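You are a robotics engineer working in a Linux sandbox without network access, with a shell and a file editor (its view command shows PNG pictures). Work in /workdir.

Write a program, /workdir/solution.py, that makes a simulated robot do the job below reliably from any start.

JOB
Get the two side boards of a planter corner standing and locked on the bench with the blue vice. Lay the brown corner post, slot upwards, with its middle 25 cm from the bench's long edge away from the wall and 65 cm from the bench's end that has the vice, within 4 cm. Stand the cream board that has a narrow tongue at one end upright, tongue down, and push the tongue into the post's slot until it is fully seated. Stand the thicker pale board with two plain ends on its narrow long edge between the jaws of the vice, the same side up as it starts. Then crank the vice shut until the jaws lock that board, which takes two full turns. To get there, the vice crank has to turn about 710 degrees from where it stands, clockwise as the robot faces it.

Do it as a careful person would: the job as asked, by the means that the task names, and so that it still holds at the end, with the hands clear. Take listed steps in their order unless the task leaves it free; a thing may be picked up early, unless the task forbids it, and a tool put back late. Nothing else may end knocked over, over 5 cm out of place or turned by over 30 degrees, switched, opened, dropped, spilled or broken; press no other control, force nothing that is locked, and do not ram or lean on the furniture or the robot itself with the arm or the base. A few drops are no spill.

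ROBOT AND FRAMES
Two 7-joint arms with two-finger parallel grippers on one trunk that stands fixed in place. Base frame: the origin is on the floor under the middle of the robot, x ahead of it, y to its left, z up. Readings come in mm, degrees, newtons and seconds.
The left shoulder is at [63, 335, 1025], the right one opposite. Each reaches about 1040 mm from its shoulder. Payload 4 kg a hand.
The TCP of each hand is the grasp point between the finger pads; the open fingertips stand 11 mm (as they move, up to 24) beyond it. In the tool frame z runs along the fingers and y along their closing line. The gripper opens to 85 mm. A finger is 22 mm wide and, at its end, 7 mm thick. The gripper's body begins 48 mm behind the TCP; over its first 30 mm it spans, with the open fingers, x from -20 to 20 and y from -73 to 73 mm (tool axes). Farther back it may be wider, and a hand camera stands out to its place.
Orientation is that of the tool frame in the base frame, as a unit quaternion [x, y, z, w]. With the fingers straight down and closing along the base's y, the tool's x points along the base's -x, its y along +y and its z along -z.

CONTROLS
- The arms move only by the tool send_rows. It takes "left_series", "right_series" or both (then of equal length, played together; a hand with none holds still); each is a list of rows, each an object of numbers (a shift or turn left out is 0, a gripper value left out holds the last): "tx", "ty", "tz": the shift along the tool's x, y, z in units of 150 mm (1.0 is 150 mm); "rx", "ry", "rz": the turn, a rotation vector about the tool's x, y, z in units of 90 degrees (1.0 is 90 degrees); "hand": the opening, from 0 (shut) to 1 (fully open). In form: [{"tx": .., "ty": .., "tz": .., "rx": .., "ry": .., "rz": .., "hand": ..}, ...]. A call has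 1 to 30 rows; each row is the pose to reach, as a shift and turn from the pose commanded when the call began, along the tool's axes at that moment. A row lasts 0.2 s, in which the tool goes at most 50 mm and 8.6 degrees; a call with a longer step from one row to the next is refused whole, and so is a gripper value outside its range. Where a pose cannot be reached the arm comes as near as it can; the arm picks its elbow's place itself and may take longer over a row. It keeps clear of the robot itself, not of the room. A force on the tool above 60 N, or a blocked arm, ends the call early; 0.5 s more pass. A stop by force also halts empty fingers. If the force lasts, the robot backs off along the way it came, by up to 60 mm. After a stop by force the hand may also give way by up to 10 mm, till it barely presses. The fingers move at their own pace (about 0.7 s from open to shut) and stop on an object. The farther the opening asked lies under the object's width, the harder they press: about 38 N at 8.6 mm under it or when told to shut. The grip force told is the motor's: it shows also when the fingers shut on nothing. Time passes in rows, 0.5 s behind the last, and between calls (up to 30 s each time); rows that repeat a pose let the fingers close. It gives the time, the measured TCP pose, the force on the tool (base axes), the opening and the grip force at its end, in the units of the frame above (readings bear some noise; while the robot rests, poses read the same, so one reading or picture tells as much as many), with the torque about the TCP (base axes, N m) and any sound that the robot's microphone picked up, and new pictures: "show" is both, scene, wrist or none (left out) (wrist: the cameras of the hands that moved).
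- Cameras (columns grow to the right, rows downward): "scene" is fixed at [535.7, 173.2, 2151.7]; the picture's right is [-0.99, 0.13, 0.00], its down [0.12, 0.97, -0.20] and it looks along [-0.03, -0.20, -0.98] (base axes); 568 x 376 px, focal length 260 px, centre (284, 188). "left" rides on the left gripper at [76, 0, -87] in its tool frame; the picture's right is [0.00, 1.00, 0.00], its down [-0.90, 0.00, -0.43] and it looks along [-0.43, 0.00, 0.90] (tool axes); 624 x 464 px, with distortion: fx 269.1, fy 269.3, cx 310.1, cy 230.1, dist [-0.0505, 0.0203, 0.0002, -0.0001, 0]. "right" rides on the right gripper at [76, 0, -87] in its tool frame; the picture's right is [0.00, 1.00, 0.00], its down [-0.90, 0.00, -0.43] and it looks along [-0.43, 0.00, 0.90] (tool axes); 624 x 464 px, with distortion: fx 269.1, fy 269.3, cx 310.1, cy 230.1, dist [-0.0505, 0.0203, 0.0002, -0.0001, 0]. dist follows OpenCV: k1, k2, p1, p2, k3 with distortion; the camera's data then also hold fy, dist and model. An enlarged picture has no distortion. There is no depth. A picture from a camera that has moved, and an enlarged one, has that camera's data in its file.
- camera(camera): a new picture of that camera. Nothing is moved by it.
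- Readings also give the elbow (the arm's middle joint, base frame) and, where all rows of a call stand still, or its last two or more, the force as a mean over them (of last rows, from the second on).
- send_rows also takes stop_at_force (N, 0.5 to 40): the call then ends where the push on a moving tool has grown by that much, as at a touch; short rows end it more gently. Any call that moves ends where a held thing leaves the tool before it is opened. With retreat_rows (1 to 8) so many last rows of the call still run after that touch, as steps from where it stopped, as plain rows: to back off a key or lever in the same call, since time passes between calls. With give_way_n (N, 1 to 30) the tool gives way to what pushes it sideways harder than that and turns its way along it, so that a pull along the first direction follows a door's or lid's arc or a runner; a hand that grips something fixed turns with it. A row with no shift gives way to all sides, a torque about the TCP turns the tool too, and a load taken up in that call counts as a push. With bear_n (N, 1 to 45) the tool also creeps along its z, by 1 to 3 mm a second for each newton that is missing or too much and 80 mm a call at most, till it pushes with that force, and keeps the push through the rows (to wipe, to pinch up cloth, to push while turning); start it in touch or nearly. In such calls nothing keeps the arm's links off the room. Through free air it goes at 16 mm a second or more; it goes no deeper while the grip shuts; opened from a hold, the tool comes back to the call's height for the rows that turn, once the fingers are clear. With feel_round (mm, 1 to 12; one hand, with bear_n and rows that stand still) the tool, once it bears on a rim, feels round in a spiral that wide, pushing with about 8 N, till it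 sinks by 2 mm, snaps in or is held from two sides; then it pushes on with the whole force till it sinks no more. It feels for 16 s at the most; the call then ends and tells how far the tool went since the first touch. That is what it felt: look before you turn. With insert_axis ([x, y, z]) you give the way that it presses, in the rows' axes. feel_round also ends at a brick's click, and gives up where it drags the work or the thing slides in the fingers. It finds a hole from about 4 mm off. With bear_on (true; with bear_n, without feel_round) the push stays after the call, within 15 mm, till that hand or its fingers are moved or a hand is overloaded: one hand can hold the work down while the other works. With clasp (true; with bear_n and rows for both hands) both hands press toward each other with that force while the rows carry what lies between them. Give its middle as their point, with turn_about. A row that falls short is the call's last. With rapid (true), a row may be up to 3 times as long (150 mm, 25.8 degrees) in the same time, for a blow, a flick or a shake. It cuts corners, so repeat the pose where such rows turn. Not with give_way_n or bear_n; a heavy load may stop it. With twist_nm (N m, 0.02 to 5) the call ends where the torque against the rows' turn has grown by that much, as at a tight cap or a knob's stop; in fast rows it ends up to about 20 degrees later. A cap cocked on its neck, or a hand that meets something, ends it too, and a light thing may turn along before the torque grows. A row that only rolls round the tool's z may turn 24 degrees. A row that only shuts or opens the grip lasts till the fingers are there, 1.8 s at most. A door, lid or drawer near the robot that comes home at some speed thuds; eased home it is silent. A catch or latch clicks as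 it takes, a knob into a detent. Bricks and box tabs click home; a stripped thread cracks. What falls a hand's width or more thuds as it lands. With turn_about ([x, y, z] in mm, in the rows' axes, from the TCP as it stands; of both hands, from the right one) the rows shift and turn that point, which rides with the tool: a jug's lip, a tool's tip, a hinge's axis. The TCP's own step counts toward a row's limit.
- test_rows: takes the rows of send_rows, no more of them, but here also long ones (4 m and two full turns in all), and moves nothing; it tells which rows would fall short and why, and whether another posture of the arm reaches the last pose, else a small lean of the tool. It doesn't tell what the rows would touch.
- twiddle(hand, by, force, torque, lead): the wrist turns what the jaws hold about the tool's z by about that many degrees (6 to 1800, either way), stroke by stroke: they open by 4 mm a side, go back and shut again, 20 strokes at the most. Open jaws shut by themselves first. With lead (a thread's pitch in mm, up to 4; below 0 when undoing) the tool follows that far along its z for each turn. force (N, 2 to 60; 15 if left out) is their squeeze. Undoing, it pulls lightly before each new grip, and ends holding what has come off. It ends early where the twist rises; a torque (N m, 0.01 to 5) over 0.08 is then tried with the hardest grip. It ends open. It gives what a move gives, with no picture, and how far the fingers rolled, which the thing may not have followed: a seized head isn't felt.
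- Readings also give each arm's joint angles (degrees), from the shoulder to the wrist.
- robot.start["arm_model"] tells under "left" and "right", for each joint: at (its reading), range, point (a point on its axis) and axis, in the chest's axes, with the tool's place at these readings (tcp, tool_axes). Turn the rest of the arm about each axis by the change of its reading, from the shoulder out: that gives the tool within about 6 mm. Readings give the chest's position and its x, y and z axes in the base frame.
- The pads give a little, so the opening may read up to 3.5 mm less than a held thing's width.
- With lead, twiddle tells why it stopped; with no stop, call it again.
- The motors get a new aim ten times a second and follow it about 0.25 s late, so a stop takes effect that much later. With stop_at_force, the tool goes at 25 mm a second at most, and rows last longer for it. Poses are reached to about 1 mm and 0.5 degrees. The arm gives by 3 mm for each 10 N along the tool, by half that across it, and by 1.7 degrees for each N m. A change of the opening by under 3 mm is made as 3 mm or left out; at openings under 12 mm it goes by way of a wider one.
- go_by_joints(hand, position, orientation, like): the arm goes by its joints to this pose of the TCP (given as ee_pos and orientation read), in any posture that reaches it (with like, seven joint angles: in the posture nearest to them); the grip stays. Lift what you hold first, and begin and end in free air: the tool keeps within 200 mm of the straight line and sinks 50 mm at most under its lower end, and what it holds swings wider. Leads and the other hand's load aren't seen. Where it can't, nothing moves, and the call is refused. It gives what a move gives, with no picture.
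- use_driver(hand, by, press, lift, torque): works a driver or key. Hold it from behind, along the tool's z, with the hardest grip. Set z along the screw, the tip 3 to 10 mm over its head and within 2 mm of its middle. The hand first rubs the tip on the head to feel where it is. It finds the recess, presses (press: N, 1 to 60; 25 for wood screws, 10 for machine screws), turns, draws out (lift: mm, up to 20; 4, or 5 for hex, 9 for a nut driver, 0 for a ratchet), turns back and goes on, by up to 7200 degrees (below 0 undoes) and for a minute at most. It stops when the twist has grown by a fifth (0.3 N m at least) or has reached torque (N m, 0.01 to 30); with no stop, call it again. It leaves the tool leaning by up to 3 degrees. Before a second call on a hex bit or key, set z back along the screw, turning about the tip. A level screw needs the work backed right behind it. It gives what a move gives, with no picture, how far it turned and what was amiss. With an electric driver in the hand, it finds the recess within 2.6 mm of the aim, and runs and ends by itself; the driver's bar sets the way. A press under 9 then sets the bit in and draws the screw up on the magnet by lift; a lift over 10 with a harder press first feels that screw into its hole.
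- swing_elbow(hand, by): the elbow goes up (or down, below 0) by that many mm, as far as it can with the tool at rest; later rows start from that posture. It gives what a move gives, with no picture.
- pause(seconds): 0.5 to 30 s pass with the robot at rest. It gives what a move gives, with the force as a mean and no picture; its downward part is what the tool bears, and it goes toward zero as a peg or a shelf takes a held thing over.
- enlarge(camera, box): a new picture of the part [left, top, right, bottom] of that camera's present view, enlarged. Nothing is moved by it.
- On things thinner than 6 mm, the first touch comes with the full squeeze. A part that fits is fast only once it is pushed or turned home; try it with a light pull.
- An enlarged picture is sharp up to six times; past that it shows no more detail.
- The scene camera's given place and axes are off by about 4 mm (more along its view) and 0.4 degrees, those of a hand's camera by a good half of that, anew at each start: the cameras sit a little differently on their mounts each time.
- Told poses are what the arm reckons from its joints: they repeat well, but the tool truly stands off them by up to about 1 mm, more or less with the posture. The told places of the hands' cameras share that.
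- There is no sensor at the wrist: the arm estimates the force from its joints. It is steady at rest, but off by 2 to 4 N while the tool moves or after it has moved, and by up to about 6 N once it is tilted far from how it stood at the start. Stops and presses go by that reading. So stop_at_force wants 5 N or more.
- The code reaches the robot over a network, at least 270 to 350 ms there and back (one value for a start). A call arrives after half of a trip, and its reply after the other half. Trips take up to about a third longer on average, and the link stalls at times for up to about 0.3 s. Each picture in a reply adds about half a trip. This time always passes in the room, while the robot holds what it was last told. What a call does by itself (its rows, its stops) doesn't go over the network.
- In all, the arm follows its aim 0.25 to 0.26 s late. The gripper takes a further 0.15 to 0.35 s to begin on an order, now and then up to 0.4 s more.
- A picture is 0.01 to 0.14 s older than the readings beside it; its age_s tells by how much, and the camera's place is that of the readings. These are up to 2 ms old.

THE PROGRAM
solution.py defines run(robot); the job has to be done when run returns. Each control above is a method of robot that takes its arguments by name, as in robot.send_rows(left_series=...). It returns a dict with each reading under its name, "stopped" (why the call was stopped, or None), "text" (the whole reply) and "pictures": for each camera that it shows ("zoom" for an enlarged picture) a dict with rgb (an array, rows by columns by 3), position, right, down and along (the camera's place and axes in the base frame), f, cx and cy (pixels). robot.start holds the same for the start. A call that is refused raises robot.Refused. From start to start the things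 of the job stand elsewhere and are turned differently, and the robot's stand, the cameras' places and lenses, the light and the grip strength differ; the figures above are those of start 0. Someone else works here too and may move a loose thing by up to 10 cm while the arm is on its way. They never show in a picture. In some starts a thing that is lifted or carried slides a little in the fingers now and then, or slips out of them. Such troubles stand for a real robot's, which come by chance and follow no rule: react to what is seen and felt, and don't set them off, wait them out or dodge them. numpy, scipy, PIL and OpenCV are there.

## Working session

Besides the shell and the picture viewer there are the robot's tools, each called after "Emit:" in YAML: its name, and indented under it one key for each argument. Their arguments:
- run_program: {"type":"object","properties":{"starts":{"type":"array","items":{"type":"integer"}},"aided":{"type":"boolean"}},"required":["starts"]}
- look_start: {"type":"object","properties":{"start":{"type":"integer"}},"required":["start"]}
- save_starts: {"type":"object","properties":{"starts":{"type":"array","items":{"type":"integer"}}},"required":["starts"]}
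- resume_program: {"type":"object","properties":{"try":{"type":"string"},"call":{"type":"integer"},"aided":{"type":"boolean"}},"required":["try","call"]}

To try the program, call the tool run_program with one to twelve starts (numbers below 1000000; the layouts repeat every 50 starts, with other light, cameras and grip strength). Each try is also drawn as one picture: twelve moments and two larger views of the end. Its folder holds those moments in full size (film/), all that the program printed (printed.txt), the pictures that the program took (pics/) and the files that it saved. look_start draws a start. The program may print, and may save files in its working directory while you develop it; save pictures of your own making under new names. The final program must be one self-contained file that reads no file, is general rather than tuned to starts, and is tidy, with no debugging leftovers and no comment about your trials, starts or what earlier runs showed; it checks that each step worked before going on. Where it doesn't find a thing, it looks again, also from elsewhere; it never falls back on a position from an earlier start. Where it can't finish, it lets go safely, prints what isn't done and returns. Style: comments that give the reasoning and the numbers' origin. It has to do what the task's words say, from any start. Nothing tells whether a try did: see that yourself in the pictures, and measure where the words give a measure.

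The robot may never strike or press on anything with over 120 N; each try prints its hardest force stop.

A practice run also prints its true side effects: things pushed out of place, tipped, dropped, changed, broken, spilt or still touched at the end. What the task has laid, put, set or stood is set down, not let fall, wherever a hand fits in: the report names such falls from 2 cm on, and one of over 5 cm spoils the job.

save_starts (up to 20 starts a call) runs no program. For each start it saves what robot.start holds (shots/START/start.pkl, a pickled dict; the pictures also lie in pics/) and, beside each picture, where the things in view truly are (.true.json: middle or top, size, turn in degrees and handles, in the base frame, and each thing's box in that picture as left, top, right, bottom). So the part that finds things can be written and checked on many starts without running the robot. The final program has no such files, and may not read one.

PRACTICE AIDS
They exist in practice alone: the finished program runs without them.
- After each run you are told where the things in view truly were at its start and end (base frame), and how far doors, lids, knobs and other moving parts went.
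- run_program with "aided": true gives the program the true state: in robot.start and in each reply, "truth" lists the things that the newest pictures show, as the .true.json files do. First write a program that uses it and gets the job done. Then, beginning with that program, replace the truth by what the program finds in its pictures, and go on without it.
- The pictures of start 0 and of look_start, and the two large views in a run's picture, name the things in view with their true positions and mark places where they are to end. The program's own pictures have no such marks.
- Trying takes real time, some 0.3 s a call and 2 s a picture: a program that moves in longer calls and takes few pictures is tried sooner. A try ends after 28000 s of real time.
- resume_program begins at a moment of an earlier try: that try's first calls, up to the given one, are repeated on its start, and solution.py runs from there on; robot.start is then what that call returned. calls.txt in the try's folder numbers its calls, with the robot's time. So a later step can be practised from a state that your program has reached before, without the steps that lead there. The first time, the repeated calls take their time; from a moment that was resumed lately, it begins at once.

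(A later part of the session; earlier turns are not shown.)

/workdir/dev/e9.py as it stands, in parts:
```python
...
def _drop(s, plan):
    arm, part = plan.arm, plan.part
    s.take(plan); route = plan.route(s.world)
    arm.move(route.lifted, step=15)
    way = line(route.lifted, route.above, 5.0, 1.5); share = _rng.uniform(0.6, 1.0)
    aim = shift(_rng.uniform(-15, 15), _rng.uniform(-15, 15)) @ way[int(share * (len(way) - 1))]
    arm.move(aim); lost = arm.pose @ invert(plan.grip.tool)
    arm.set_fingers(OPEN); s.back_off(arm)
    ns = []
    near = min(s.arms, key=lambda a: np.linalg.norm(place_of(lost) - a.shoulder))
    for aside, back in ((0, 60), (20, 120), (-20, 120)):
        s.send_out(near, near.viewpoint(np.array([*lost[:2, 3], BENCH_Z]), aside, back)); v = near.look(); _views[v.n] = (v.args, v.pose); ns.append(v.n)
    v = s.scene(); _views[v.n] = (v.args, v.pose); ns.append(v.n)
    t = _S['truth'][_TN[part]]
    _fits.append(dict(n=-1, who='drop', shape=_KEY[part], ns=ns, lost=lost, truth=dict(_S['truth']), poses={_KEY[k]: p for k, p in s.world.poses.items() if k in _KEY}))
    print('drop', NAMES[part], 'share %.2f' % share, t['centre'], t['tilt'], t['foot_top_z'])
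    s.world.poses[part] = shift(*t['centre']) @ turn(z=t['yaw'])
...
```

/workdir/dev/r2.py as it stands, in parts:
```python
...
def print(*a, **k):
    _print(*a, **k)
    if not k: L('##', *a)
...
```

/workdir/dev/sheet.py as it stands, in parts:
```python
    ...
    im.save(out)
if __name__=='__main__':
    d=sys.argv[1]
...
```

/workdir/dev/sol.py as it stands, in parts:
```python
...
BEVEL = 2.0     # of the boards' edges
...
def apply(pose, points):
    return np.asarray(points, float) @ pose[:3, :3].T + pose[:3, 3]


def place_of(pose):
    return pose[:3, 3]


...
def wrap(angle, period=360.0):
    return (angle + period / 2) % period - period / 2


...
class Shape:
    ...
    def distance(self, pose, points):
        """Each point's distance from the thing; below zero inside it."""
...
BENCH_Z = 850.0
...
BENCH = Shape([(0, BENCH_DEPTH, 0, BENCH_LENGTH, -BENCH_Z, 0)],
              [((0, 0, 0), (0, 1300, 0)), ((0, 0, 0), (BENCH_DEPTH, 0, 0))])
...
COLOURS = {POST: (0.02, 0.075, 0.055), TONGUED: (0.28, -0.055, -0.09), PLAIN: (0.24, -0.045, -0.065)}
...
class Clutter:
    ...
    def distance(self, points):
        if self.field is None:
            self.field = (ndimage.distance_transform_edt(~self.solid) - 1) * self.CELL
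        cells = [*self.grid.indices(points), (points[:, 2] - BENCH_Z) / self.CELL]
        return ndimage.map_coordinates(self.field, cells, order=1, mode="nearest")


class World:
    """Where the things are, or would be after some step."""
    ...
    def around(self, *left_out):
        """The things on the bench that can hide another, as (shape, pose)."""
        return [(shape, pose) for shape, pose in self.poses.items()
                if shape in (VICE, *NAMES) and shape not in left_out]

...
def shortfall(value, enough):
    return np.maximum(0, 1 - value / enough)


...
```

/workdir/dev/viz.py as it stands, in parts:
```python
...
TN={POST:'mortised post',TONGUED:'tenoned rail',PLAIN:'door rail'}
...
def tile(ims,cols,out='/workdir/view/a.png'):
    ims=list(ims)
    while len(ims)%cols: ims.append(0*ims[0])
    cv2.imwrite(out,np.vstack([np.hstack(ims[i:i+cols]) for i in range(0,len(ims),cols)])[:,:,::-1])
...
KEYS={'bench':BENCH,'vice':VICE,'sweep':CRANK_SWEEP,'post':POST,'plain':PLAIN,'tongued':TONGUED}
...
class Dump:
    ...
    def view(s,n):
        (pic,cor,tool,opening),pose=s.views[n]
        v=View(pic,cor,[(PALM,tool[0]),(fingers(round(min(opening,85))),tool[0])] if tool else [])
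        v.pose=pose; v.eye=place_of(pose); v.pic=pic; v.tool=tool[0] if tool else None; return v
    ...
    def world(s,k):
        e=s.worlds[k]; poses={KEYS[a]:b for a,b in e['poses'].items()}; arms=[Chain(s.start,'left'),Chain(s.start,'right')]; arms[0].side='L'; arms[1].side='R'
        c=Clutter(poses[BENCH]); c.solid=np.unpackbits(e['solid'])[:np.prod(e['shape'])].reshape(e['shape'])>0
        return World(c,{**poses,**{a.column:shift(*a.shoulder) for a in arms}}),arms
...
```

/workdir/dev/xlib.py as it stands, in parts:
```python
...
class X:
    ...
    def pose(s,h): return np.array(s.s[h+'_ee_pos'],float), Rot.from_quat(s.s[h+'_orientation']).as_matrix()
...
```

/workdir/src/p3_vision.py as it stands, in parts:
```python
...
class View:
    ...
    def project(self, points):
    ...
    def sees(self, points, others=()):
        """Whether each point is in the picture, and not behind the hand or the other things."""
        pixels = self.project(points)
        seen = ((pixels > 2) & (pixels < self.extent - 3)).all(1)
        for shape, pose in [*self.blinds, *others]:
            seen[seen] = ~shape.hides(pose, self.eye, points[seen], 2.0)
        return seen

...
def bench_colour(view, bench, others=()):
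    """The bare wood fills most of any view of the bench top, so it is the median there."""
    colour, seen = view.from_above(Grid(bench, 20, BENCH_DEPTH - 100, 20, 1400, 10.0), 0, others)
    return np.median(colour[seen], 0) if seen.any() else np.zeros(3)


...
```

Emit:
run_program:
  starts: [9,10,11,12,13,14,15,16]
  aided: true

```text
start 9: the program ran to its end; ended at 270 s after 106 calls; force stops 0; side effects: vice rail was dropped, not set down; work rail was dropped, not set down; picture: runs/021_start9/film.png
truly, at the start (base frame, mm): mortised post middle [413.0, 470.0, 882.0], turned 92.0 degrees; joinery bench top top [233.0, 940.0, 850.0], turned -45.0 degrees; tenoned rail middle [230.0, 712.0, 865.0], turned -50.0 degrees; mortise top [413.0, 470.0, 875.0], turned 92.0 degrees; door rail middle [523.0, 729.0, 885.0], turned 170.0 degrees; vice jaws top [612.0, 216.0, 900.0], turned -45.0 degrees; vice crank middle [480.0, 84.0, 974.0], turned to 0.0 degrees (shut 0.0, open 1800.0); vice jaw middle [577.0, 181.0, 930.0], slid to 0.0 (shut 0.0, open 50.0)
truly, at the end (base frame, mm): mortised post middle [390.0, 607.0, 882.0], turned 30.0 degrees; joinery bench top top [233.0, 940.0, 850.0], turned -45.0 degrees; tenoned rail middle [280.0, 741.0, 865.0], turned -58.0 degrees; mortise top [390.0, 607.0, 875.0], turned 30.0 degrees; door rail middle [559.0, 387.0, 951.0], turned 122.0 degrees; vice jaws top [612.0, 216.0, 900.0], turned -45.0 degrees; vice crank middle [480.0, 84.0, 974.0], turned to 0.0 degrees (shut 0.0, open 1800.0)
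truly, parts that move: vice crank turns from 0 (shut) to 1800 (open) degrees: 0 at the start, 0 to 0 on the way, 0 at the end; vice jaw slides from 0 (shut) to 50 (open) mm: 0 at the start, 0 to 0 on the way, 0 at the end; radio volume knob turns from 0 (shut) to 270 (open) degrees: 0 at the start, 0 to 0 on the way, 0 at the end; radio tuning knob turns from 0 (shut) to 270 (open) degrees: 0 at the start, 0 to 0 on the way, 0 at the end; wax warmer switch turns from 0 (shut) to 90 (open) degrees: 0 at the start, 0 to 0 on the way, 0 at the end
drop tongued board share 0.76 [280.0, 741.0, 865.0] 0 [850.0, 880.0]
drop plain board share 0.68 [559.0, 387.0, 951.0] 33 [850.0, 1052.0]
Not done: seat the tongued board, stand the plain board in the vice, lock the vice.
plbL1.2 t0 x0 h30 | pobL1.6 t0 x0 h30 | toSL1.1 t35 x-15 h135 sim 269 s, 106 calls, 24 pics

start 10: the program ran to its end; ended at 368 s after 123 calls; force stops 0; side effects: none; picture: runs/021_start10/film.png
truly, at the start (base frame, mm): mortised post middle [579.0, -33.0, 882.0], turned -32.0 degrees; joinery bench top top [830.0, 500.0, 850.0], turned -90.0 degrees; tenoned rail middle [502.0, 334.0, 865.0], turned 76.0 degrees; mortise top [579.0, -33.0, 875.0], turned -32.0 degrees; door rail middle [838.0, 196.0, 885.0], turned -148.0 degrees; vice jaws top [586.0, -280.0, 900.0], turned -90.0 degrees; vice crank middle [399.0, -280.0, 974.0], turned to 0.0 degrees (shut 0.0, open 1800.0); vice jaw middle [536.0, -280.0, 930.0], slid to 0.0 (shut 0.0, open 50.0)
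truly, at the end (base frame, mm): mortised post middle [706.0, 155.0, 882.0], turned 0.0 degrees; joinery bench top top [830.0, 500.0, 850.0], turned -90.0 degrees; tenoned rail middle [657.0, 198.0, 930.0], turned 103.0 degrees; mortise top [706.0, 155.0, 875.0], turned 0.0 degrees; door rail middle [577.0, -261.0, 935.0], turned 91.0 degrees; vice crank middle [399.0, -280.0, 974.0], turned to 0.0 degrees (shut 0.0, open 1800.0)
truly, parts that move: vice crank turns from 0 (shut) to 1800 (open) degrees: 0 at the start, 0 to 0 on the way, 0 at the end; vice jaw slides from 0 (shut) to 50 (open) mm: 0 at the start, 0 to 0 on the way, 0 at the end; radio volume knob turns from 0 (shut) to 270 (open) degrees: 0 at the start, 0 to 0 on the way, 0 at the end; radio tuning knob turns from 0 (shut) to 270 (open) degrees: 0 at the start, 0 to 0 on the way, 0 at the end; wax warmer switch turns from 0 (shut) to 90 (open) degrees: 0 at the start, 0 to 0 on the way, 0 at the end; disc drawer slides from 0 (shut) to 359 (open) mm: 0 at the start, 0 to 0 on the way, 0 at the end
drop tongued board share 0.80 [657.0, 198.0, 930.0] 0 [915.0, 945.0]
drop plain board share 0.98 [577.0, -261.0, 935.0] 0 [900.0, 970.0]
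Not done: seat the tongued board, lock the vice.
plbL6.0 t30 x-105 drag h0 | pobL5.8 t-15 x0 h30 | plbL1.1 t15 x-3 h30 | toSL0.9 t35 x-15 h30 sim 367 s, 123 calls, 27 pics

start 11: the program ran to its end; ended at 422 s after 149 calls; force stops 0; side effects: vice rail was dropped, not set down; picture: runs/021_start11/film.png
truly, at the start (base frame, mm): mortised post middle [532.0, 67.0, 882.0], turned 78.0 degrees; joinery bench top top [830.0, 450.0, 850.0], turned -90.0 degrees; tenoned rail middle [617.0, 527.0, 865.0], turned 41.0 degrees; mortise top [532.0, 67.0, 875.0], turned 78.0 degrees; door rail middle [787.0, 62.0, 885.0], turned 29.0 degrees; vice jaws top [586.0, -330.0, 900.0], turned -90.0 degrees; vice crank middle [399.0, -330.0, 974.0], turned to 0.0 degrees (shut 0.0, open 1800.0); vice jaw middle [536.0, -330.0, 930.0], slid to 0.0 (shut 0.0, open 50.0)
truly, at the end (base frame, mm): mortised post middle [707.0, 100.0, 882.0], turned 16.0 degrees; joinery bench top top [830.0, 450.0, 850.0], turned -90.0 degrees; tenoned rail middle [689.0, 127.0, 930.0], turned 105.0 degrees; door rail middle [588.0, -220.0, 927.0], turned 92.0 degrees; vice jaws top [586.0, -330.0, 900.0], turned -90.0 degrees; vice crank middle [399.0, -330.0, 974.0], turned to 0.0 degrees (shut 0.0, open 1800.0)
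truly, parts that move: vice crank turns from 0 (shut) to 1800 (open) degrees: 0 at the start, 0 to 0 on the way, 0 at the end; vice jaw slides from 0 (shut) to 50 (open) mm: 0 at the start, 0 to 0 on the way, -0 at the end; wax warmer switch turns from 0 (shut) to 90 (open) degrees: 0 at the start, 0 to 0 on the way, 0 at the end; radio volume knob turns from 0 (shut) to 270 (open) degrees: 0 at the start, 0 to 0 on the way, 0 at the end; radio tuning knob turns from 0 (shut) to 270 (open) degrees: 0 at the start, 0 to 0 on the way, 0 at the end
the tongued board is not where it was
drop tongued board share 0.85 [689.0, 127.0, 930.0] 0 [915.0, 945.0]
drop plain board share 0.74 [588.0, -220.0, 927.0] 19 [850.0, 1003.0]
Not done: seat the tongued board, stand the plain board in the vice, lock the vice.
plbR1.6 t30 x-5 h30 | pobL1.8 t15 x0 h30 | toSL1.1 t35 x-15 h30 | tobL2.1 t0 x0 h185 | toSL0.8 t35 x-15 h30 sim 421 s, 149 calls, 31 pics

start 12: the program crashed; ended at 447 s after 163 calls; force stops 0; side effects: vice rail tipped; vice rail was dropped, not set down; picture: runs/021_start12/film.png
truly, at the start (base frame, mm): mortised post middle [645.0, 245.0, 882.0], turned 165.0 degrees; joinery bench top top [830.0, 450.0, 850.0], turned -90.0 degrees; tenoned rail middle [597.0, 531.0, 865.0], turned 126.0 degrees; mortise top [645.0, 245.0, 875.0], turned 165.0 degrees; door rail middle [897.0, 55.0, 885.0], turned -79.0 degrees; vice jaws top [586.0, -330.0, 900.0], turned -90.0 degrees; vice crank middle [399.0, -330.0, 974.0], turned to 0.0 degrees (shut 0.0, open 1800.0); vice jaw middle [536.0, -330.0, 930.0], slid to 0.0 (shut 0.0, open 50.0)
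truly, at the end (base frame, mm): mortised post middle [702.0, 98.0, 882.0], turned -165.0 degrees; joinery bench top top [830.0, 450.0, 850.0], turned -90.0 degrees; tenoned rail middle [750.0, 235.0, 909.0], turned 98.0 degrees; mortise top [702.0, 98.0, 875.0], turned -165.0 degrees; door rail middle [716.0, -171.0, 873.0], turned -18.0 degrees; vice jaws top [586.0, -330.0, 900.0], turned -90.0 degrees; vice crank middle [399.0, -330.0, 974.0], turned to 0.0 degrees (shut 0.0, open 1800.0)
truly, parts that move: vice crank turns from 0 (shut) to 1800 (open) degrees: 0 at the start, 0 to 0 on the way, 0 at the end; vice jaw slides from 0 (shut) to 50 (open) mm: 0 at the start, 0 to 0 on the way, 0 at the end; wax warmer switch turns from 0 (shut) to 90 (open) degrees: 0 at the start, 0 to 0 on the way, 0 at the end; radio volume knob turns from 0 (shut) to 270 (open) degrees: 0 at the start, 0 to 0 on the way, 0 at the end; radio tuning knob turns from 0 (shut) to 270 (open) degrees: 0 at the start, 0 to 0 on the way, 0 at the end
the left hand was stopped (stopped in row 9 (left hand): the held thing left the tool; the commanded pose is now the measured one)
the plain board is not where it was
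the left hand was stopped (stopped in row 1 (left hand): the held thing left the tool; the commanded pose is now the measured one)
drop tongued board share 0.77 [750.0, 235.0, 909.0] 87 [842.0, 976.0]
the right hand was stopped (stopped in row 9 (right hand): the held thing left the tool; the commanded pose is now the measured one)
plbL8.0 t-30 x5 l-35 h30 | plbL2.0 t-45 x8 h30 | plbL2.0 t-30 x5 h30 | pobL1.8 t-15 x0 h30 | toSL1.2 t25 x-14 h30 | toSL1.0 t35 x-15 h30 sim 446 s, 163 calls, 34 pics
Traceback (most recent call last):
  File "solution.py", line 1822, in _work
    _drop(s, plan); dropped.add(plan.part)
    ~~~~~^^^^^^^^^
  File "solution.py", line 1799, in _drop
    arm.move(route.lifted, step=15)
    ~~~~~~~~^^^^^^^^^^^^^^^^^^^^^^^
  File "solution.py", line 807, in move
    raise Trouble(f"the {self.side} hand was stopped ({self.stopped})")
<run_path>.Trouble: the right hand was stopped (stopped in row 9 (right hand): the held thing left the tool; the commanded pose is now the measured one)

During handling of the above exception, another exception occurred:

Traceback (most recent call last):
  File "solution.py", line 1786, in run
    try: _run(_Spy(robot))
         ~~~~^^^^^^^^^^^^^
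  File "solution.py", line 1693, in run
    job.work()
    ~~~~~~~~^^
  File "solution.py", line 1825, in _work
    print(e); s.back_off(plan.arm); s.review([plan.part])
                                    ~~~~~~~~^^^^^^^^^^^^^
  File "solution.py", line 1426, in review
    seen = self.spot(part, scene, pose)
  File "solution.py", line 1765, in _sp
    g = [e for e in _fits if f is not None and e['out'] is f]
                                               ~^^^^^^^
KeyError: 'out'

start 13: the program ran to its end; ended at 222 s after 80 calls; force stops 0; side effects: vice rail tipped; work rail was dropped, not set down; picture: runs/021_start13/film.png
truly, at the start (base frame, mm): mortised post middle [426.0, 429.0, 882.0], turned -144.0 degrees; joinery bench top top [233.0, 940.0, 850.0], turned -45.0 degrees; tenoned rail middle [26.0, 760.0, 865.0], turned -27.0 degrees; mortise top [426.0, 429.0, 875.0], turned -144.0 degrees; door rail middle [700.0, 522.0, 885.0], turned 44.0 degrees; vice jaws top [612.0, 216.0, 900.0], turned -45.0 degrees; vice crank middle [480.0, 84.0, 974.0], turned to 0.0 degrees (shut 0.0, open 1800.0); vice jaw middle [577.0, 181.0, 930.0], slid to 0.0 (shut 0.0, open 50.0)
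truly, at the end (base frame, mm): mortised post middle [392.0, 603.0, 882.0], turned -150.0 degrees; joinery bench top top [233.0, 940.0, 850.0], turned -45.0 degrees; tenoned rail middle [246.0, 734.0, 865.0], turned -13.0 degrees; mortise top [392.0, 603.0, 875.0], turned -150.0 degrees; door rail middle [596.0, 223.0, 968.0], turned -45.0 degrees; vice crank middle [480.0, 84.0, 974.0], turned to -0.0 degrees (shut 0.0, open 1800.0)
truly, parts that move: vice crank turns from 0 (shut) to 1800 (open) degrees: 0 at the start, 0 to 0 on the way, -0 at the end; vice jaw slides from 0 (shut) to 50 (open) mm: 0 at the start, 0 to 0 on the way, -0 at the end; radio tuning knob turns from 0 (shut) to 270 (open) degrees: 0 at the start, 0 to 0 on the way, 0 at the end; radio volume knob turns from 0 (shut) to 270 (open) degrees: 0 at the start, 0 to 0 on the way, 0 at the end; wax warmer switch turns from 0 (shut) to 90 (open) degrees: 0 at the start, 0 to 0 on the way, 0 at the end; disc drawer slides from 0 (shut) to 359 (open) mm: 0 at the start, 0 to 0 on the way, 0 at the end
drop tongued board share 0.84 [246.0, 734.0, 865.0] 0 [850.0, 880.0]
drop plain board share 0.85 [596.0, 223.0, 968.0] 50 [928.0, 1008.0]
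Not done: seat the tongued board, stand the plain board in the vice, lock the vice.
pobL1.5 t0 x0 h30 | toSL1.3 t35 x-15 h60 sim 221 s, 80 calls, 21 pics

start 14: the program ran to its end; ended at 435 s after 163 calls; force stops 0; side effects: none; picture: runs/021_start14/film.png
truly, at the start (base frame, mm): mortised post middle [532.0, -249.0, 882.0], turned -102.0 degrees; joinery bench top top [780.0, 250.0, 850.0], turned -90.0 degrees; tenoned rail middle [577.0, 416.0, 865.0], turned -143.0 degrees; mortise top [532.0, -249.0, 875.0], turned -102.0 degrees; door rail middle [822.0, -106.0, 885.0], turned 130.0 degrees; vice jaws top [536.0, -530.0, 900.0], turned -90.0 degrees; vice crank middle [349.0, -530.0, 974.0], turned to 0.0 degrees (shut 0.0, open 1800.0); vice jaw middle [486.0, -530.0, 930.0], slid to 0.0 (shut 0.0, open 50.0)
truly, at the end (base frame, mm): mortised post middle [655.0, -100.0, 882.0], turned -105.0 degrees; joinery bench top top [780.0, 250.0, 850.0], turned -90.0 degrees; tenoned rail middle [666.0, 152.0, 865.0], turned -136.0 degrees; mortise top [655.0, -100.0, 875.0], turned -105.0 degrees; door rail middle [602.0, -474.0, 995.0], turned 113.0 degrees; vice jaws top [536.0, -530.0, 900.0], turned -90.0 degrees; vice crank middle [349.0, -530.0, 974.0], turned to 0.0 degrees (shut 0.0, open 1800.0)
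truly, parts that move: vice crank turns from 0 (shut) to 1800 (open) degrees: 0 at the start, 0 to 0 on the way, 0 at the end; vice jaw slides from 0 (shut) to 50 (open) mm: 0 at the start, 0 to 0 on the way, 0 at the end; wax warmer switch turns from 0 (shut) to 90 (open) degrees: 0 at the start, 0 to 0 on the way, 0 at the end; radio volume knob turns from 0 (shut) to 270 (open) degrees: 0 at the start, 0 to 0 on the way, 0 at the end; radio tuning knob turns from 0 (shut) to 270 (open) degrees: 0 at the start, 0 to 0 on the way, 0 at the end
the plain board is not where it was
the left hand was stopped (stopped in row 6 (left hand): the held thing left the tool; the commanded pose is now the measured one)
drop tongued board share 0.63 [666.0, 152.0, 865.0] 0 [850.0, 880.0]
drop plain board share 0.77 [602.0, -474.0, 995.0] 0 [960.0, 1030.0]
Not done: seat the tongued board, stand the plain board in the vice, lock the vice.
plbR5.6 t-26 x5 l-15 h30 | plbR6.5 t-30 x5 l-35 h30 | pobR4.3 t0 x0 h30 | tobL2.0 t0 x0 h185 | tobL1.2 t0 x0 h30 | toSL1.3 t35 x-15 h30 sim 434 s, 163 calls, 35 pics

start 15: the program ran to its end; ended at 408 s after 147 calls; force stops 0; side effects: vice rail tipped; picture: runs/021_start15/film.png
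truly, at the start (base frame, mm): mortised post middle [554.0, 4.0, 882.0], turned 91.0 degrees; tenoned rail middle [560.0, 294.0, 865.0], turned -163.0 degrees; mortise top [554.0, 4.0, 875.0], turned 91.0 degrees; door rail middle [799.0, 133.0, 885.0], turned -164.0 degrees; vice jaws top [586.0, -280.0, 900.0], turned -90.0 degrees; vice crank middle [399.0, -280.0, 974.0], turned to 0.0 degrees (shut 0.0, open 1800.0); vice jaw middle [536.0, -280.0, 930.0], slid to 0.0 (shut 0.0, open 50.0)
truly, at the end (base frame, mm): mortised post middle [702.0, 151.0, 882.0], turned 30.0 degrees; joinery bench top top [830.0, 500.0, 850.0], turned -90.0 degrees; tenoned rail middle [782.0, 77.0, 865.0], turned 54.0 degrees; mortise top [702.0, 151.0, 875.0], turned 30.0 degrees; door rail middle [606.0, -115.0, 933.0], turned -120.0 degrees; vice jaws top [586.0, -280.0, 900.0], turned -90.0 degrees; vice crank middle [399.0, -280.0, 974.0], turned to -0.0 degrees (shut 0.0, open 1800.0)
truly, parts that move: vice crank turns from 0 (shut) to 1800 (open) degrees: 0 at the start, 0 to 0 on the way, -0 at the end; vice jaw slides from 0 (shut) to 50 (open) mm: 0 at the start, 0 to 0 on the way, -0 at the end; radio volume knob turns from 0 (shut) to 270 (open) degrees: 0 at the start, 0 to 0 on the way, 0 at the end; radio tuning knob turns from 0 (shut) to 270 (open) degrees: 0 at the start, 0 to 0 on the way, 0 at the end
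the plain board is not where it was
the post is not where it was
drop tongued board share 0.93 [782.0, 77.0, 865.0] 0 [850.0, 880.0]
drop plain board share 0.64 [606.0, -115.0, 933.0] 90 [850.0, 1015.0]
Not done: seat the tongued board, stand the plain board in the vice, lock the vice.
plbL3.4 t15 x-3 h135 | pobR9.2 t30 x-1 h30 | plbL2.8 t45 x-8 h30 | tobL1.8 t0 x0 h30 | toSL1.0 t35 x-15 h30 sim 407 s, 147 calls, 33 pics

start 16: the program ran to its end; ended at 436 s after 149 calls; force stops 0; side effects: none; picture: runs/021_start16/film.png
truly, at the start (base frame, mm): mortised post middle [597.0, -126.0, 882.0], turned -11.0 degrees; joinery bench top top [830.0, 500.0, 850.0], turned -90.0 degrees; tenoned rail middle [697.0, 363.0, 865.0], turned 89.0 degrees; mortise top [597.0, -126.0, 875.0], turned -11.0 degrees; door rail middle [879.0, 158.0, 885.0], turned -121.0 degrees; vice jaws top [586.0, -280.0, 900.0], turned -90.0 degrees; vice crank middle [399.0, -280.0, 974.0], turned to 0.0 degrees (shut 0.0, open 1800.0); vice jaw middle [536.0, -280.0, 930.0], slid to 0.0 (shut 0.0, open 50.0)
truly, at the end (base frame, mm): mortised post middle [704.0, 150.0, 882.0], turned 15.0 degrees; joinery bench top top [830.0, 500.0, 850.0], turned -90.0 degrees; tenoned rail middle [703.0, 63.0, 909.0], turned 106.0 degrees; mortise top [704.0, 150.0, 875.0], turned 15.0 degrees; door rail middle [671.0, -134.0, 955.0], turned -105.0 degrees; vice jaws top [586.0, -280.0, 900.0], turned -90.0 degrees; vice crank middle [399.0, -280.0, 974.0], turned to 0.0 degrees (shut 0.0, open 1800.0)
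truly, parts that move: vice crank turns from 0 (shut) to 1800 (open) degrees: 0 at the start, 0 to 0 on the way, 0 at the end; vice jaw slides from 0 (shut) to 50 (open) mm: 0 at the start, 0 to 0 on the way, 0 at the end; radio volume knob turns from 0 (shut) to 270 (open) degrees: 0 at the start, 0 to 0 on the way, 0 at the end; radio tuning knob turns from 0 (shut) to 270 (open) degrees: 0 at the start, 0 to 0 on the way, 0 at the end; wax warmer switch turns from 0 (shut) to 90 (open) degrees: 0 at the start, 0 to 0 on the way, 0 at the end
drop tongued board share 0.93 [700.0, 58.0, 908.0] 27 [850.0, 965.0]
drop plain board share 0.77 [671.0, -134.0, 955.0] 36 [850.0, 1061.0]
Not done: seat the tongued board, stand the plain board in the vice, lock the vice.
plbR6.5 t45 x-108 drag h0 | tobL0.9 t0 x0 h30 | pobR1.7 t0 x0 h30 | pobL1.6 t-15 x0 h30 | toSL0.8 t35 x-15 h30 sim 435 s, 149 calls, 30 pics
```

```bash
cd /workdir/dev; cat > t20.py <<'E'
from viz import *
import glob
def samples(pat='021'):
    for path in sorted(glob.glob('/workdir/runs/%s_*'%pat),key=lambda p:int(p.split('start')[1])):
        d=Dump(path)
        for f in d.fits:
            if f['who']=='drop': yield d,f
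def crop(v,p,r=110,size=240):
    c=v.project(np.array([p],float))[0]; k=size/2/r
    return cv2.warpAffine(v.pic['rgb'],np.array([[k,0,size/2-k*c[0]],[0,k,size/2-k*c[1]]]),(size,size),flags=cv2.INTER_AREA)
if __name__=='__main__':
    ims=[]
    for d,f in samples():
        t=f['truth'][TN[KEYS[f['shape']]]]
        im=crop(d.view(f['ns'][0]),t['centre'],120,260); cv2.putText(im,'%s %s %d'%(d.path.split('start')[1],f['shape'],t['tilt']),(3,14),0,.5,(255,0,255),1); ims.append(im)
    tile(ims,5)
E
python3 t20.py
```

```text
(no output)
```

View /workdir/view/a.png

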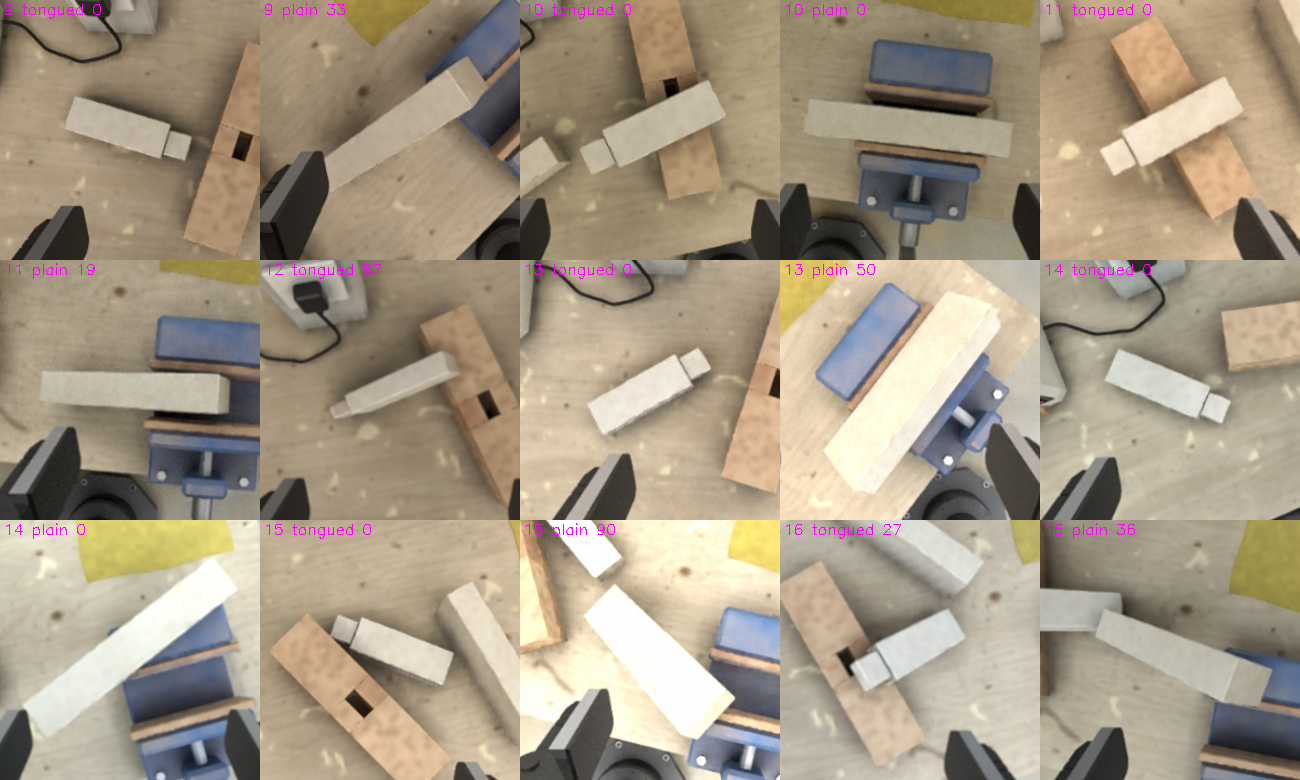

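```bash
cd /workdir/dev; cat > f1.py <<'E'
from viz import *

def screens(self, eye, points, grow):
    rays = (points - eye)[..., None, :] + 1e-9
    a, b = (self.low - grow - eye[..., None, :]) / rays, (self.high + grow - eye[..., None, :]) / rays
    enter, leave = np.minimum(a, b).max(-1), np.maximum(a, b).min(-1)
    return ((enter < leave) & (enter > 0) & (enter < 1)).any(-1)

def likeness(view, part, bench, others):
    wanted = np.array(COLOURS[part][1:])
    found = (view.colour - bench_colour(view, bench, others))[..., 1:]
    along = found @ wanted / np.linalg.norm(wanted)
    cosine = along / (np.linalg.norm(found, axis=2) + 1e-6)
    along /= np.linalg.norm(wanted)
    return np.clip(np.minimum(along / 0.5, 3.5 - along), 0, 1) * np.clip((cosine - 0.6) * 4, 0, 1)

def edge_distances(view):
    colour = view.colour * np.float32((0.5, 1, 1)) / view.grain
    dx, dy = (cv2.Sobel(colour, cv2.CV_32F, *order, scale=25) for order in ((1, 0), (0, 1)))
    edges = cv2.Canny(np.int16(dx), np.int16(dy), 200, 350, L2gradient=True) > 0
    angle = np.degrees(np.arctan2(2 * (dx * dy).sum(2), (dx * dx - dy * dy).sum(2))) / 2 + 90
    return np.array([cv2.distanceTransform(np.uint8(~edges | (np.abs(wrap(angle - along, 180)) > 20)), cv2.DIST_L2, 3)
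                     for along in range(0, 180, 15)])

if __name__=='__main__':
    from t20 import samples
    ims=[]
    for d,f in samples():
        if d.path.split('start')[1]+f['shape'] not in ('9plain','13plain','15plain','12tongued'): continue
        part=KEYS[f['shape']]; v=d.view(f['ns'][0]); others=[(KEYS[k],p) for k,p in f['poses'].items() if k in('vice','post')]
        l=likeness(v,part,f['poses']['bench'],others); e=edge_distances(v).min(0)==0
        im=np.uint8(np.dstack([l*160]*3)); im[e]=(255,255,0); ims.append(im); print(v.grain)
    tile(ims,2)
E
python3 f1.py
```

```text
Traceback (most recent call last):
  File "/workdir/dev/f1.py", line 31, in <module>
    l=likeness(v,part,f['poses']['bench'],others); e=edge_distances(v).min(0)==0
                                                     ~~~~~~~~~~~~~~^^^
  File "/workdir/dev/f1.py", line 19, in edge_distances
    dx, dy = (cv2.Sobel(colour, cv2.CV_32F, *order, scale=25) for order in ((1, 0), (0, 1)))
    ^^^^^^
  File "/workdir/dev/f1.py", line 19, in <genexpr>
    dx, dy = (cv2.Sobel(colour, cv2.CV_32F, *order, scale=25) for order in ((1, 0), (0, 1)))
              ~~~~~~~~~^^^^^^^^^^^^^^^^^^^^^^^^^^^^^^^^^^^^^^
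cv2.error: OpenCV(4.12.0) /io/opencv/modules/imgproc/src/filter.simd.hpp:3096: error: (-213:The function/feature is not implemented) Unsupported combination of buffer format (=22), and destination format (=21) in function 'getLinearColumnFilter'
```

View /workdir/view/a.png

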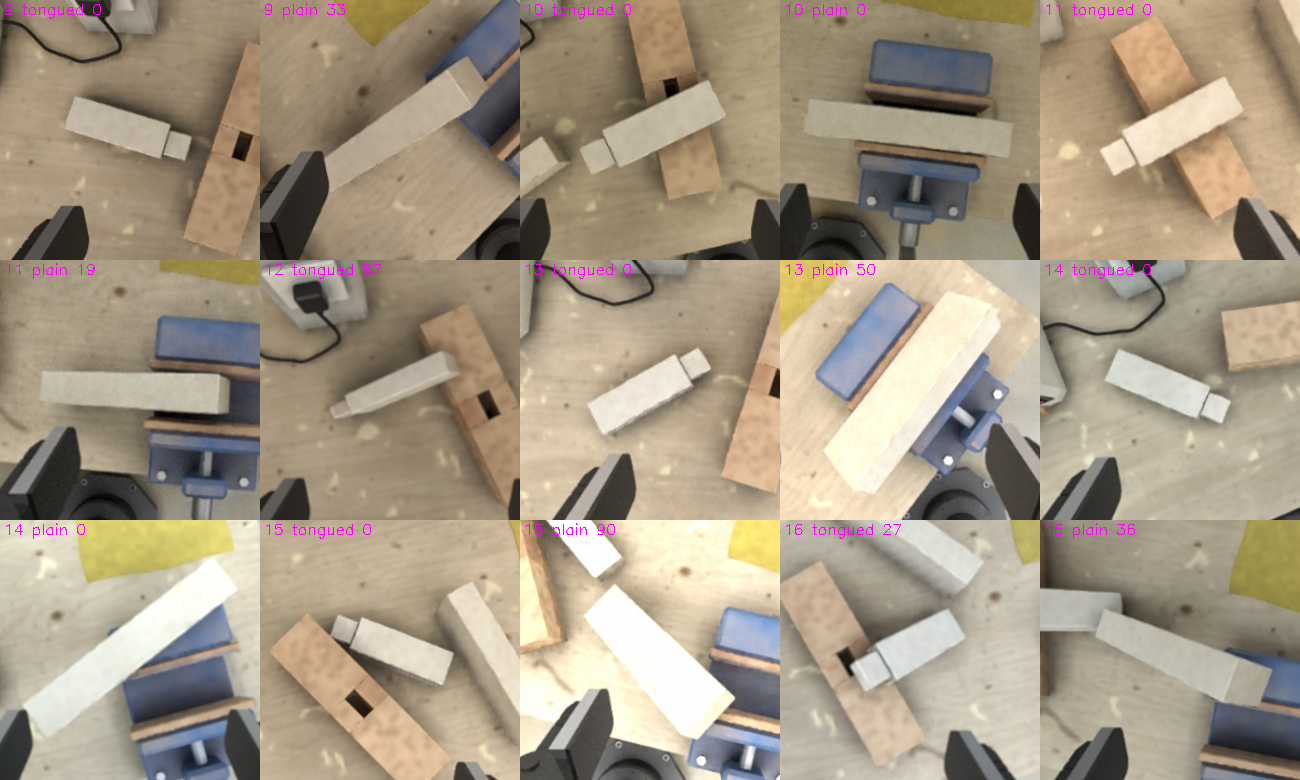

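```bash
cd /workdir/dev; sed -i 's|colour = view.colour \* np.float32((0.5, 1, 1)) / view.grain|colour = np.float32(view.colour * (0.5, 1, 1) / view.grain)|' f1.py; python3 f1.py
```

```text
0.011355350068112714
0.00818856404783978
0.010683907363490272
0.011053115187120524
```

View /workdir/view/a.png

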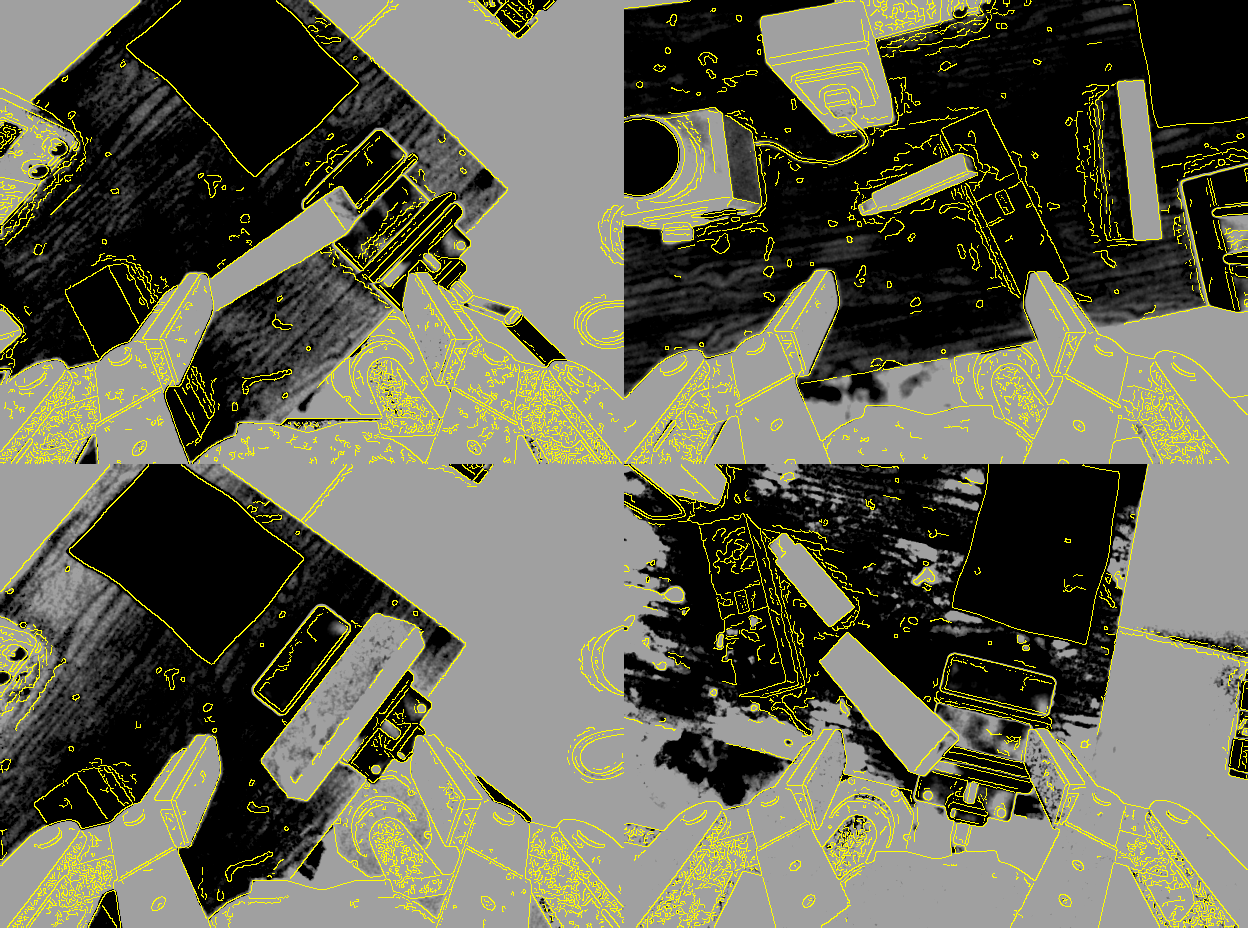

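```bash
cd /workdir/dev; cat > f2.py <<'E'
from viz import *
from f1 import screens, edge_distances

def likeness(part, found):
    wanted, found = np.multiply(COLOURS[part], (0.25, 1, 1)), found * (0.25, 1, 1)
    along = found @ wanted / np.linalg.norm(wanted)
    cosine = along / (np.linalg.norm(found, axis=-1) + 1e-6)
    return np.clip(along / np.linalg.norm(wanted) / 0.8, 0, 1) * np.clip((cosine - 0.6) * 4, 0, 1)

def many(poses, points): return np.einsum('nij,mj->nmi', poses[:, :3, :3], points, optimize=True) + poses[:, None, :3, 3]

class Clues:
    def __init__(self, view, part, bench, others):
        self.view, self.part = view, part
        columns, rows = np.meshgrid(*map(np.arange, view.extent))
        rays = np.dstack([(np.dstack([columns, rows]) - view.centre) / view.focal, np.ones(rows.shape)])
        self.seen = view.sees(apply(view.pose, 500 * rays.reshape(-1, 3))).reshape(rows.shape)
        self.edges = edge_distances(view)
        self.colour = likeness(part, view.colour - bench_colour(view, bench, others))
    def at(self, pixels):
        return tuple(np.rint(pixels).astype(int).clip(0, self.view.extent - 1).T[::-1].transpose(0, 2, 1))
    def filled(self, poses):
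        inner = np.outer(np.linspace(-.4, .4, 7), (self.part.size[0], 0, 0))
        at = self.at(self.view.project(many(poses, inner) + (0, 0, self.part.size.min() / 2)))
        return np.where(self.seen[at], self.colour[at], 0.4).mean(1)
    def outlined(self, poses, reach, every):
        part, view = self.part, self.view
        marks, dirs = part.marks[::every], part.mark_directions[::every]
        eyes = np.einsum('nji,nj->ni', poses[:, :3, :3], view.eye - poses[:, :3, 3])[:, None]
        first, second = ((normals[::every] * (eyes - marks)).sum(-1) > 0 for normals in part.facets)
        bevelled = part.facets[0].any()
        weights = (np.where(first & second, 0.3, first | second) if bevelled else 1.0) * ~screens(part, eyes, marks, -BEVEL if bevelled else -0.4)
        pixels = view.project(many(poses, marks))
        t = view.project(many(poses, marks + dirs)) - pixels
        k = np.rint(np.degrees(np.arctan2(t[..., 1], t[..., 0])) / 15).astype(int) % 12
        at = self.at(pixels)
        hits = np.where(self.seen[at], np.maximum(0, 1 - self.edges[(k, *at)] / reach), 0.3)
        return (hits * weights).sum(1) / weights.sum(1)

def find_fallen(views, part, world, near, seed=0, log=False):
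    rng = np.random.default_rng(seed); others = world.around(part)
    clues = [Clues(v, part, world[BENCH], others) for v in views]
    def batch(turns, places):
        poses = np.tile(np.eye(4), (len(places), 1, 1)); poses[:, :3, :3] = turns.as_matrix(); poses[:, :3, 3] = places; return poses
    n = 150000
    pitch = rng.uniform(-90, 90, n) * rng.choice((0, .5, 1), n)
    roll = 90 * rng.integers(4, size=n) + rng.uniform(-45, 45, n) * rng.choice((0, 0, 1), n)
    turns = Rotation.from_euler('ZYX', np.c_[rng.uniform(0, 360, n), pitch, roll], degrees=True)
    poses = batch(turns, np.c_[near[:2] + rng.normal(0, 90, (n, 2)), BENCH_Z + rng.uniform(-40, 120, n).clip(0)])
    poses[:, 2, 3] += np.abs(poses[:, 2, :3]) @ part.size / 2
    inner = np.outer(np.linspace(-.45, .45, 5), (part.size[0], 0, 0))
    def score(poses, reach, every):
        s = np.mean([c.filled(poses) * 0.3 + (0.7 * c.outlined(poses, reach, every) if reach else 0) for c in clues], 0)
        pts = many(poses, inner).reshape(-1, 3)
        room = np.min([pts[:, 2] - BENCH_Z, *(shape.distance(pose, pts) for shape, pose in others)], 0).reshape(len(poses), -1)
        return s - 0.5 * shortfall(room.clip(0), 8).mean(1)
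    base = len(part.marks) // 90 | 1
    poses = poses[np.argsort(-score(poses, 0, 0))[:6000]]
    poses = poses[np.argsort(-score(poses, 12, base))]
    for keep, reach, count in ((200, 10, 16), (100, 8, 24), (50, 6, 32), (25, 4, 40), (12, 3, 60), (6, 2.5, 80), (3, 2.5, 100)):
        poses = poses[:keep]
        for _ in range(4):
            size = reach * rng.uniform(.1, 1.2, (keep * count, 1)); size[::count] = 0
            steps = batch(Rotation.from_rotvec(rng.normal(size=(len(size), 3)) * size * (2, .6, .6), degrees=True), rng.normal(size=(len(size), 3)) * size)
            trials = np.repeat(poses, count, 0) @ steps
            s = score(trials, reach, base).reshape(keep, count)
            poses = trials[s.argmax(1) + count * np.arange(keep)]; s = s.max(1)
        poses = poses[np.argsort(-s)]
    return poses[0], s.max()

def describe(part,pose,t):
    P=apply(pose,part.skin)[:,2]; tilt=np.degrees(np.arccos(min(1,abs(pose[2,2]))))
    return 'err %s tilt %d/%d foot %d/%d top %d/%d'%((place_of(pose)-t['centre']).round().astype(int),round(tilt),min(t['tilt'],180-t['tilt']),P.min(),t['foot_top_z'][0],P.max(),t['foot_top_z'][1])
if __name__=='__main__':
    from t20 import samples
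    sel=eval(sys.argv[1]); ims=[]
    for k,(d,f) in enumerate(samples()):
        if k not in sel: continue
        part=KEYS[f['shape']]; views=[d.view(n) for n in f['ns'][:3]]; w=World(None,{KEYS[k]:p for k,p in f['poses'].items()}); t=f['truth'][TN[part]]
        t0=time.time(); pose,s=find_fallen(views,part,w,place_of(f['lost']))
        print(k,d.path.split('start')[1],f['shape'],'%.2f'%s,describe(part,pose,t),'off %d'%np.linalg.norm((place_of(f['lost'])-t['centre'])[:2]),'%.0fs'%(time.time()-t0),flush=True)
E
cat par.sh; sh par.sh f2.py 'range(15)' | sort -n
```

```text
export OMP_NUM_THREADS=1 OPENBLAS_NUM_THREADS=1
python3 $1 "list($2)[0::2]" > /tmp/a.txt 2>&1 &  python3 $1 "list($2)[1::2]" > /tmp/b.txt 2>&1; wait; cat /tmp/a.txt /tmp/b.txt | sort -n -s -k1,1
0 9 tongued 0.86 err [-1  0 -5] tilt 2/0 foot 844/850 top 876/880 off 108 14s
1 9 plain 0.86 err [-2 -1  1] tilt 33/33 foot 851/850 top 1052/1052 off 73 15s
2 10 tongued 0.88 err [ 0 -1  0] tilt 3/0 foot 911/915 top 947/945 off 8 14s
3 10 plain 0.78 err [ 1  3 -1] tilt 2/0 foot 895/900 top 972/970 off 1 14s
4 11 tongued 0.87 err [ 2  0 -1] tilt 2/0 foot 911/915 top 946/945 off 55 14s
5 11 plain 0.82 err [-1 -1  0] tilt 20/19 foot 849/850 top 1003/1003 off 73 14s
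6 12 tongued 0.88 err [1 0 0] tilt 87/87 foot 847/842 top 978/976 off 59 14s
7 13 tongued 0.85 err [ 3  1 -2] tilt 4/0 foot 844/850 top 883/880 off 135 14s
8 13 plain 0.78 err [ 2 -2 -1] tilt 50/50 foot 927/928 top 1006/1008 off 47 14s
9 14 tongued 0.87 err [ 3  0 -1] tilt 1/0 foot 848/850 top 880/880 off 85 14s
10 14 plain 0.86 err [ 0 -1  1] tilt 0/0 foot 960/960 top 1031/1030 off 0 15s
11 15 tongued 0.79 err [2 0 1] tilt 1/0 foot 848/850 top 882/880 off 124 15s
12 15 plain 0.88 err [-3 -1  0] tilt 89/90 foot 849/850 top 1016/1015 off 82 14s
13 16 tongued 0.84 err [ 3 -1 -1] tilt 26/27 foot 849/850 top 960/965 off 104 15s
14 16 plain 0.82 err [-1 -1  0] tilt 36/36 foot 848/850 top 1060/1061 off 79 14s
```

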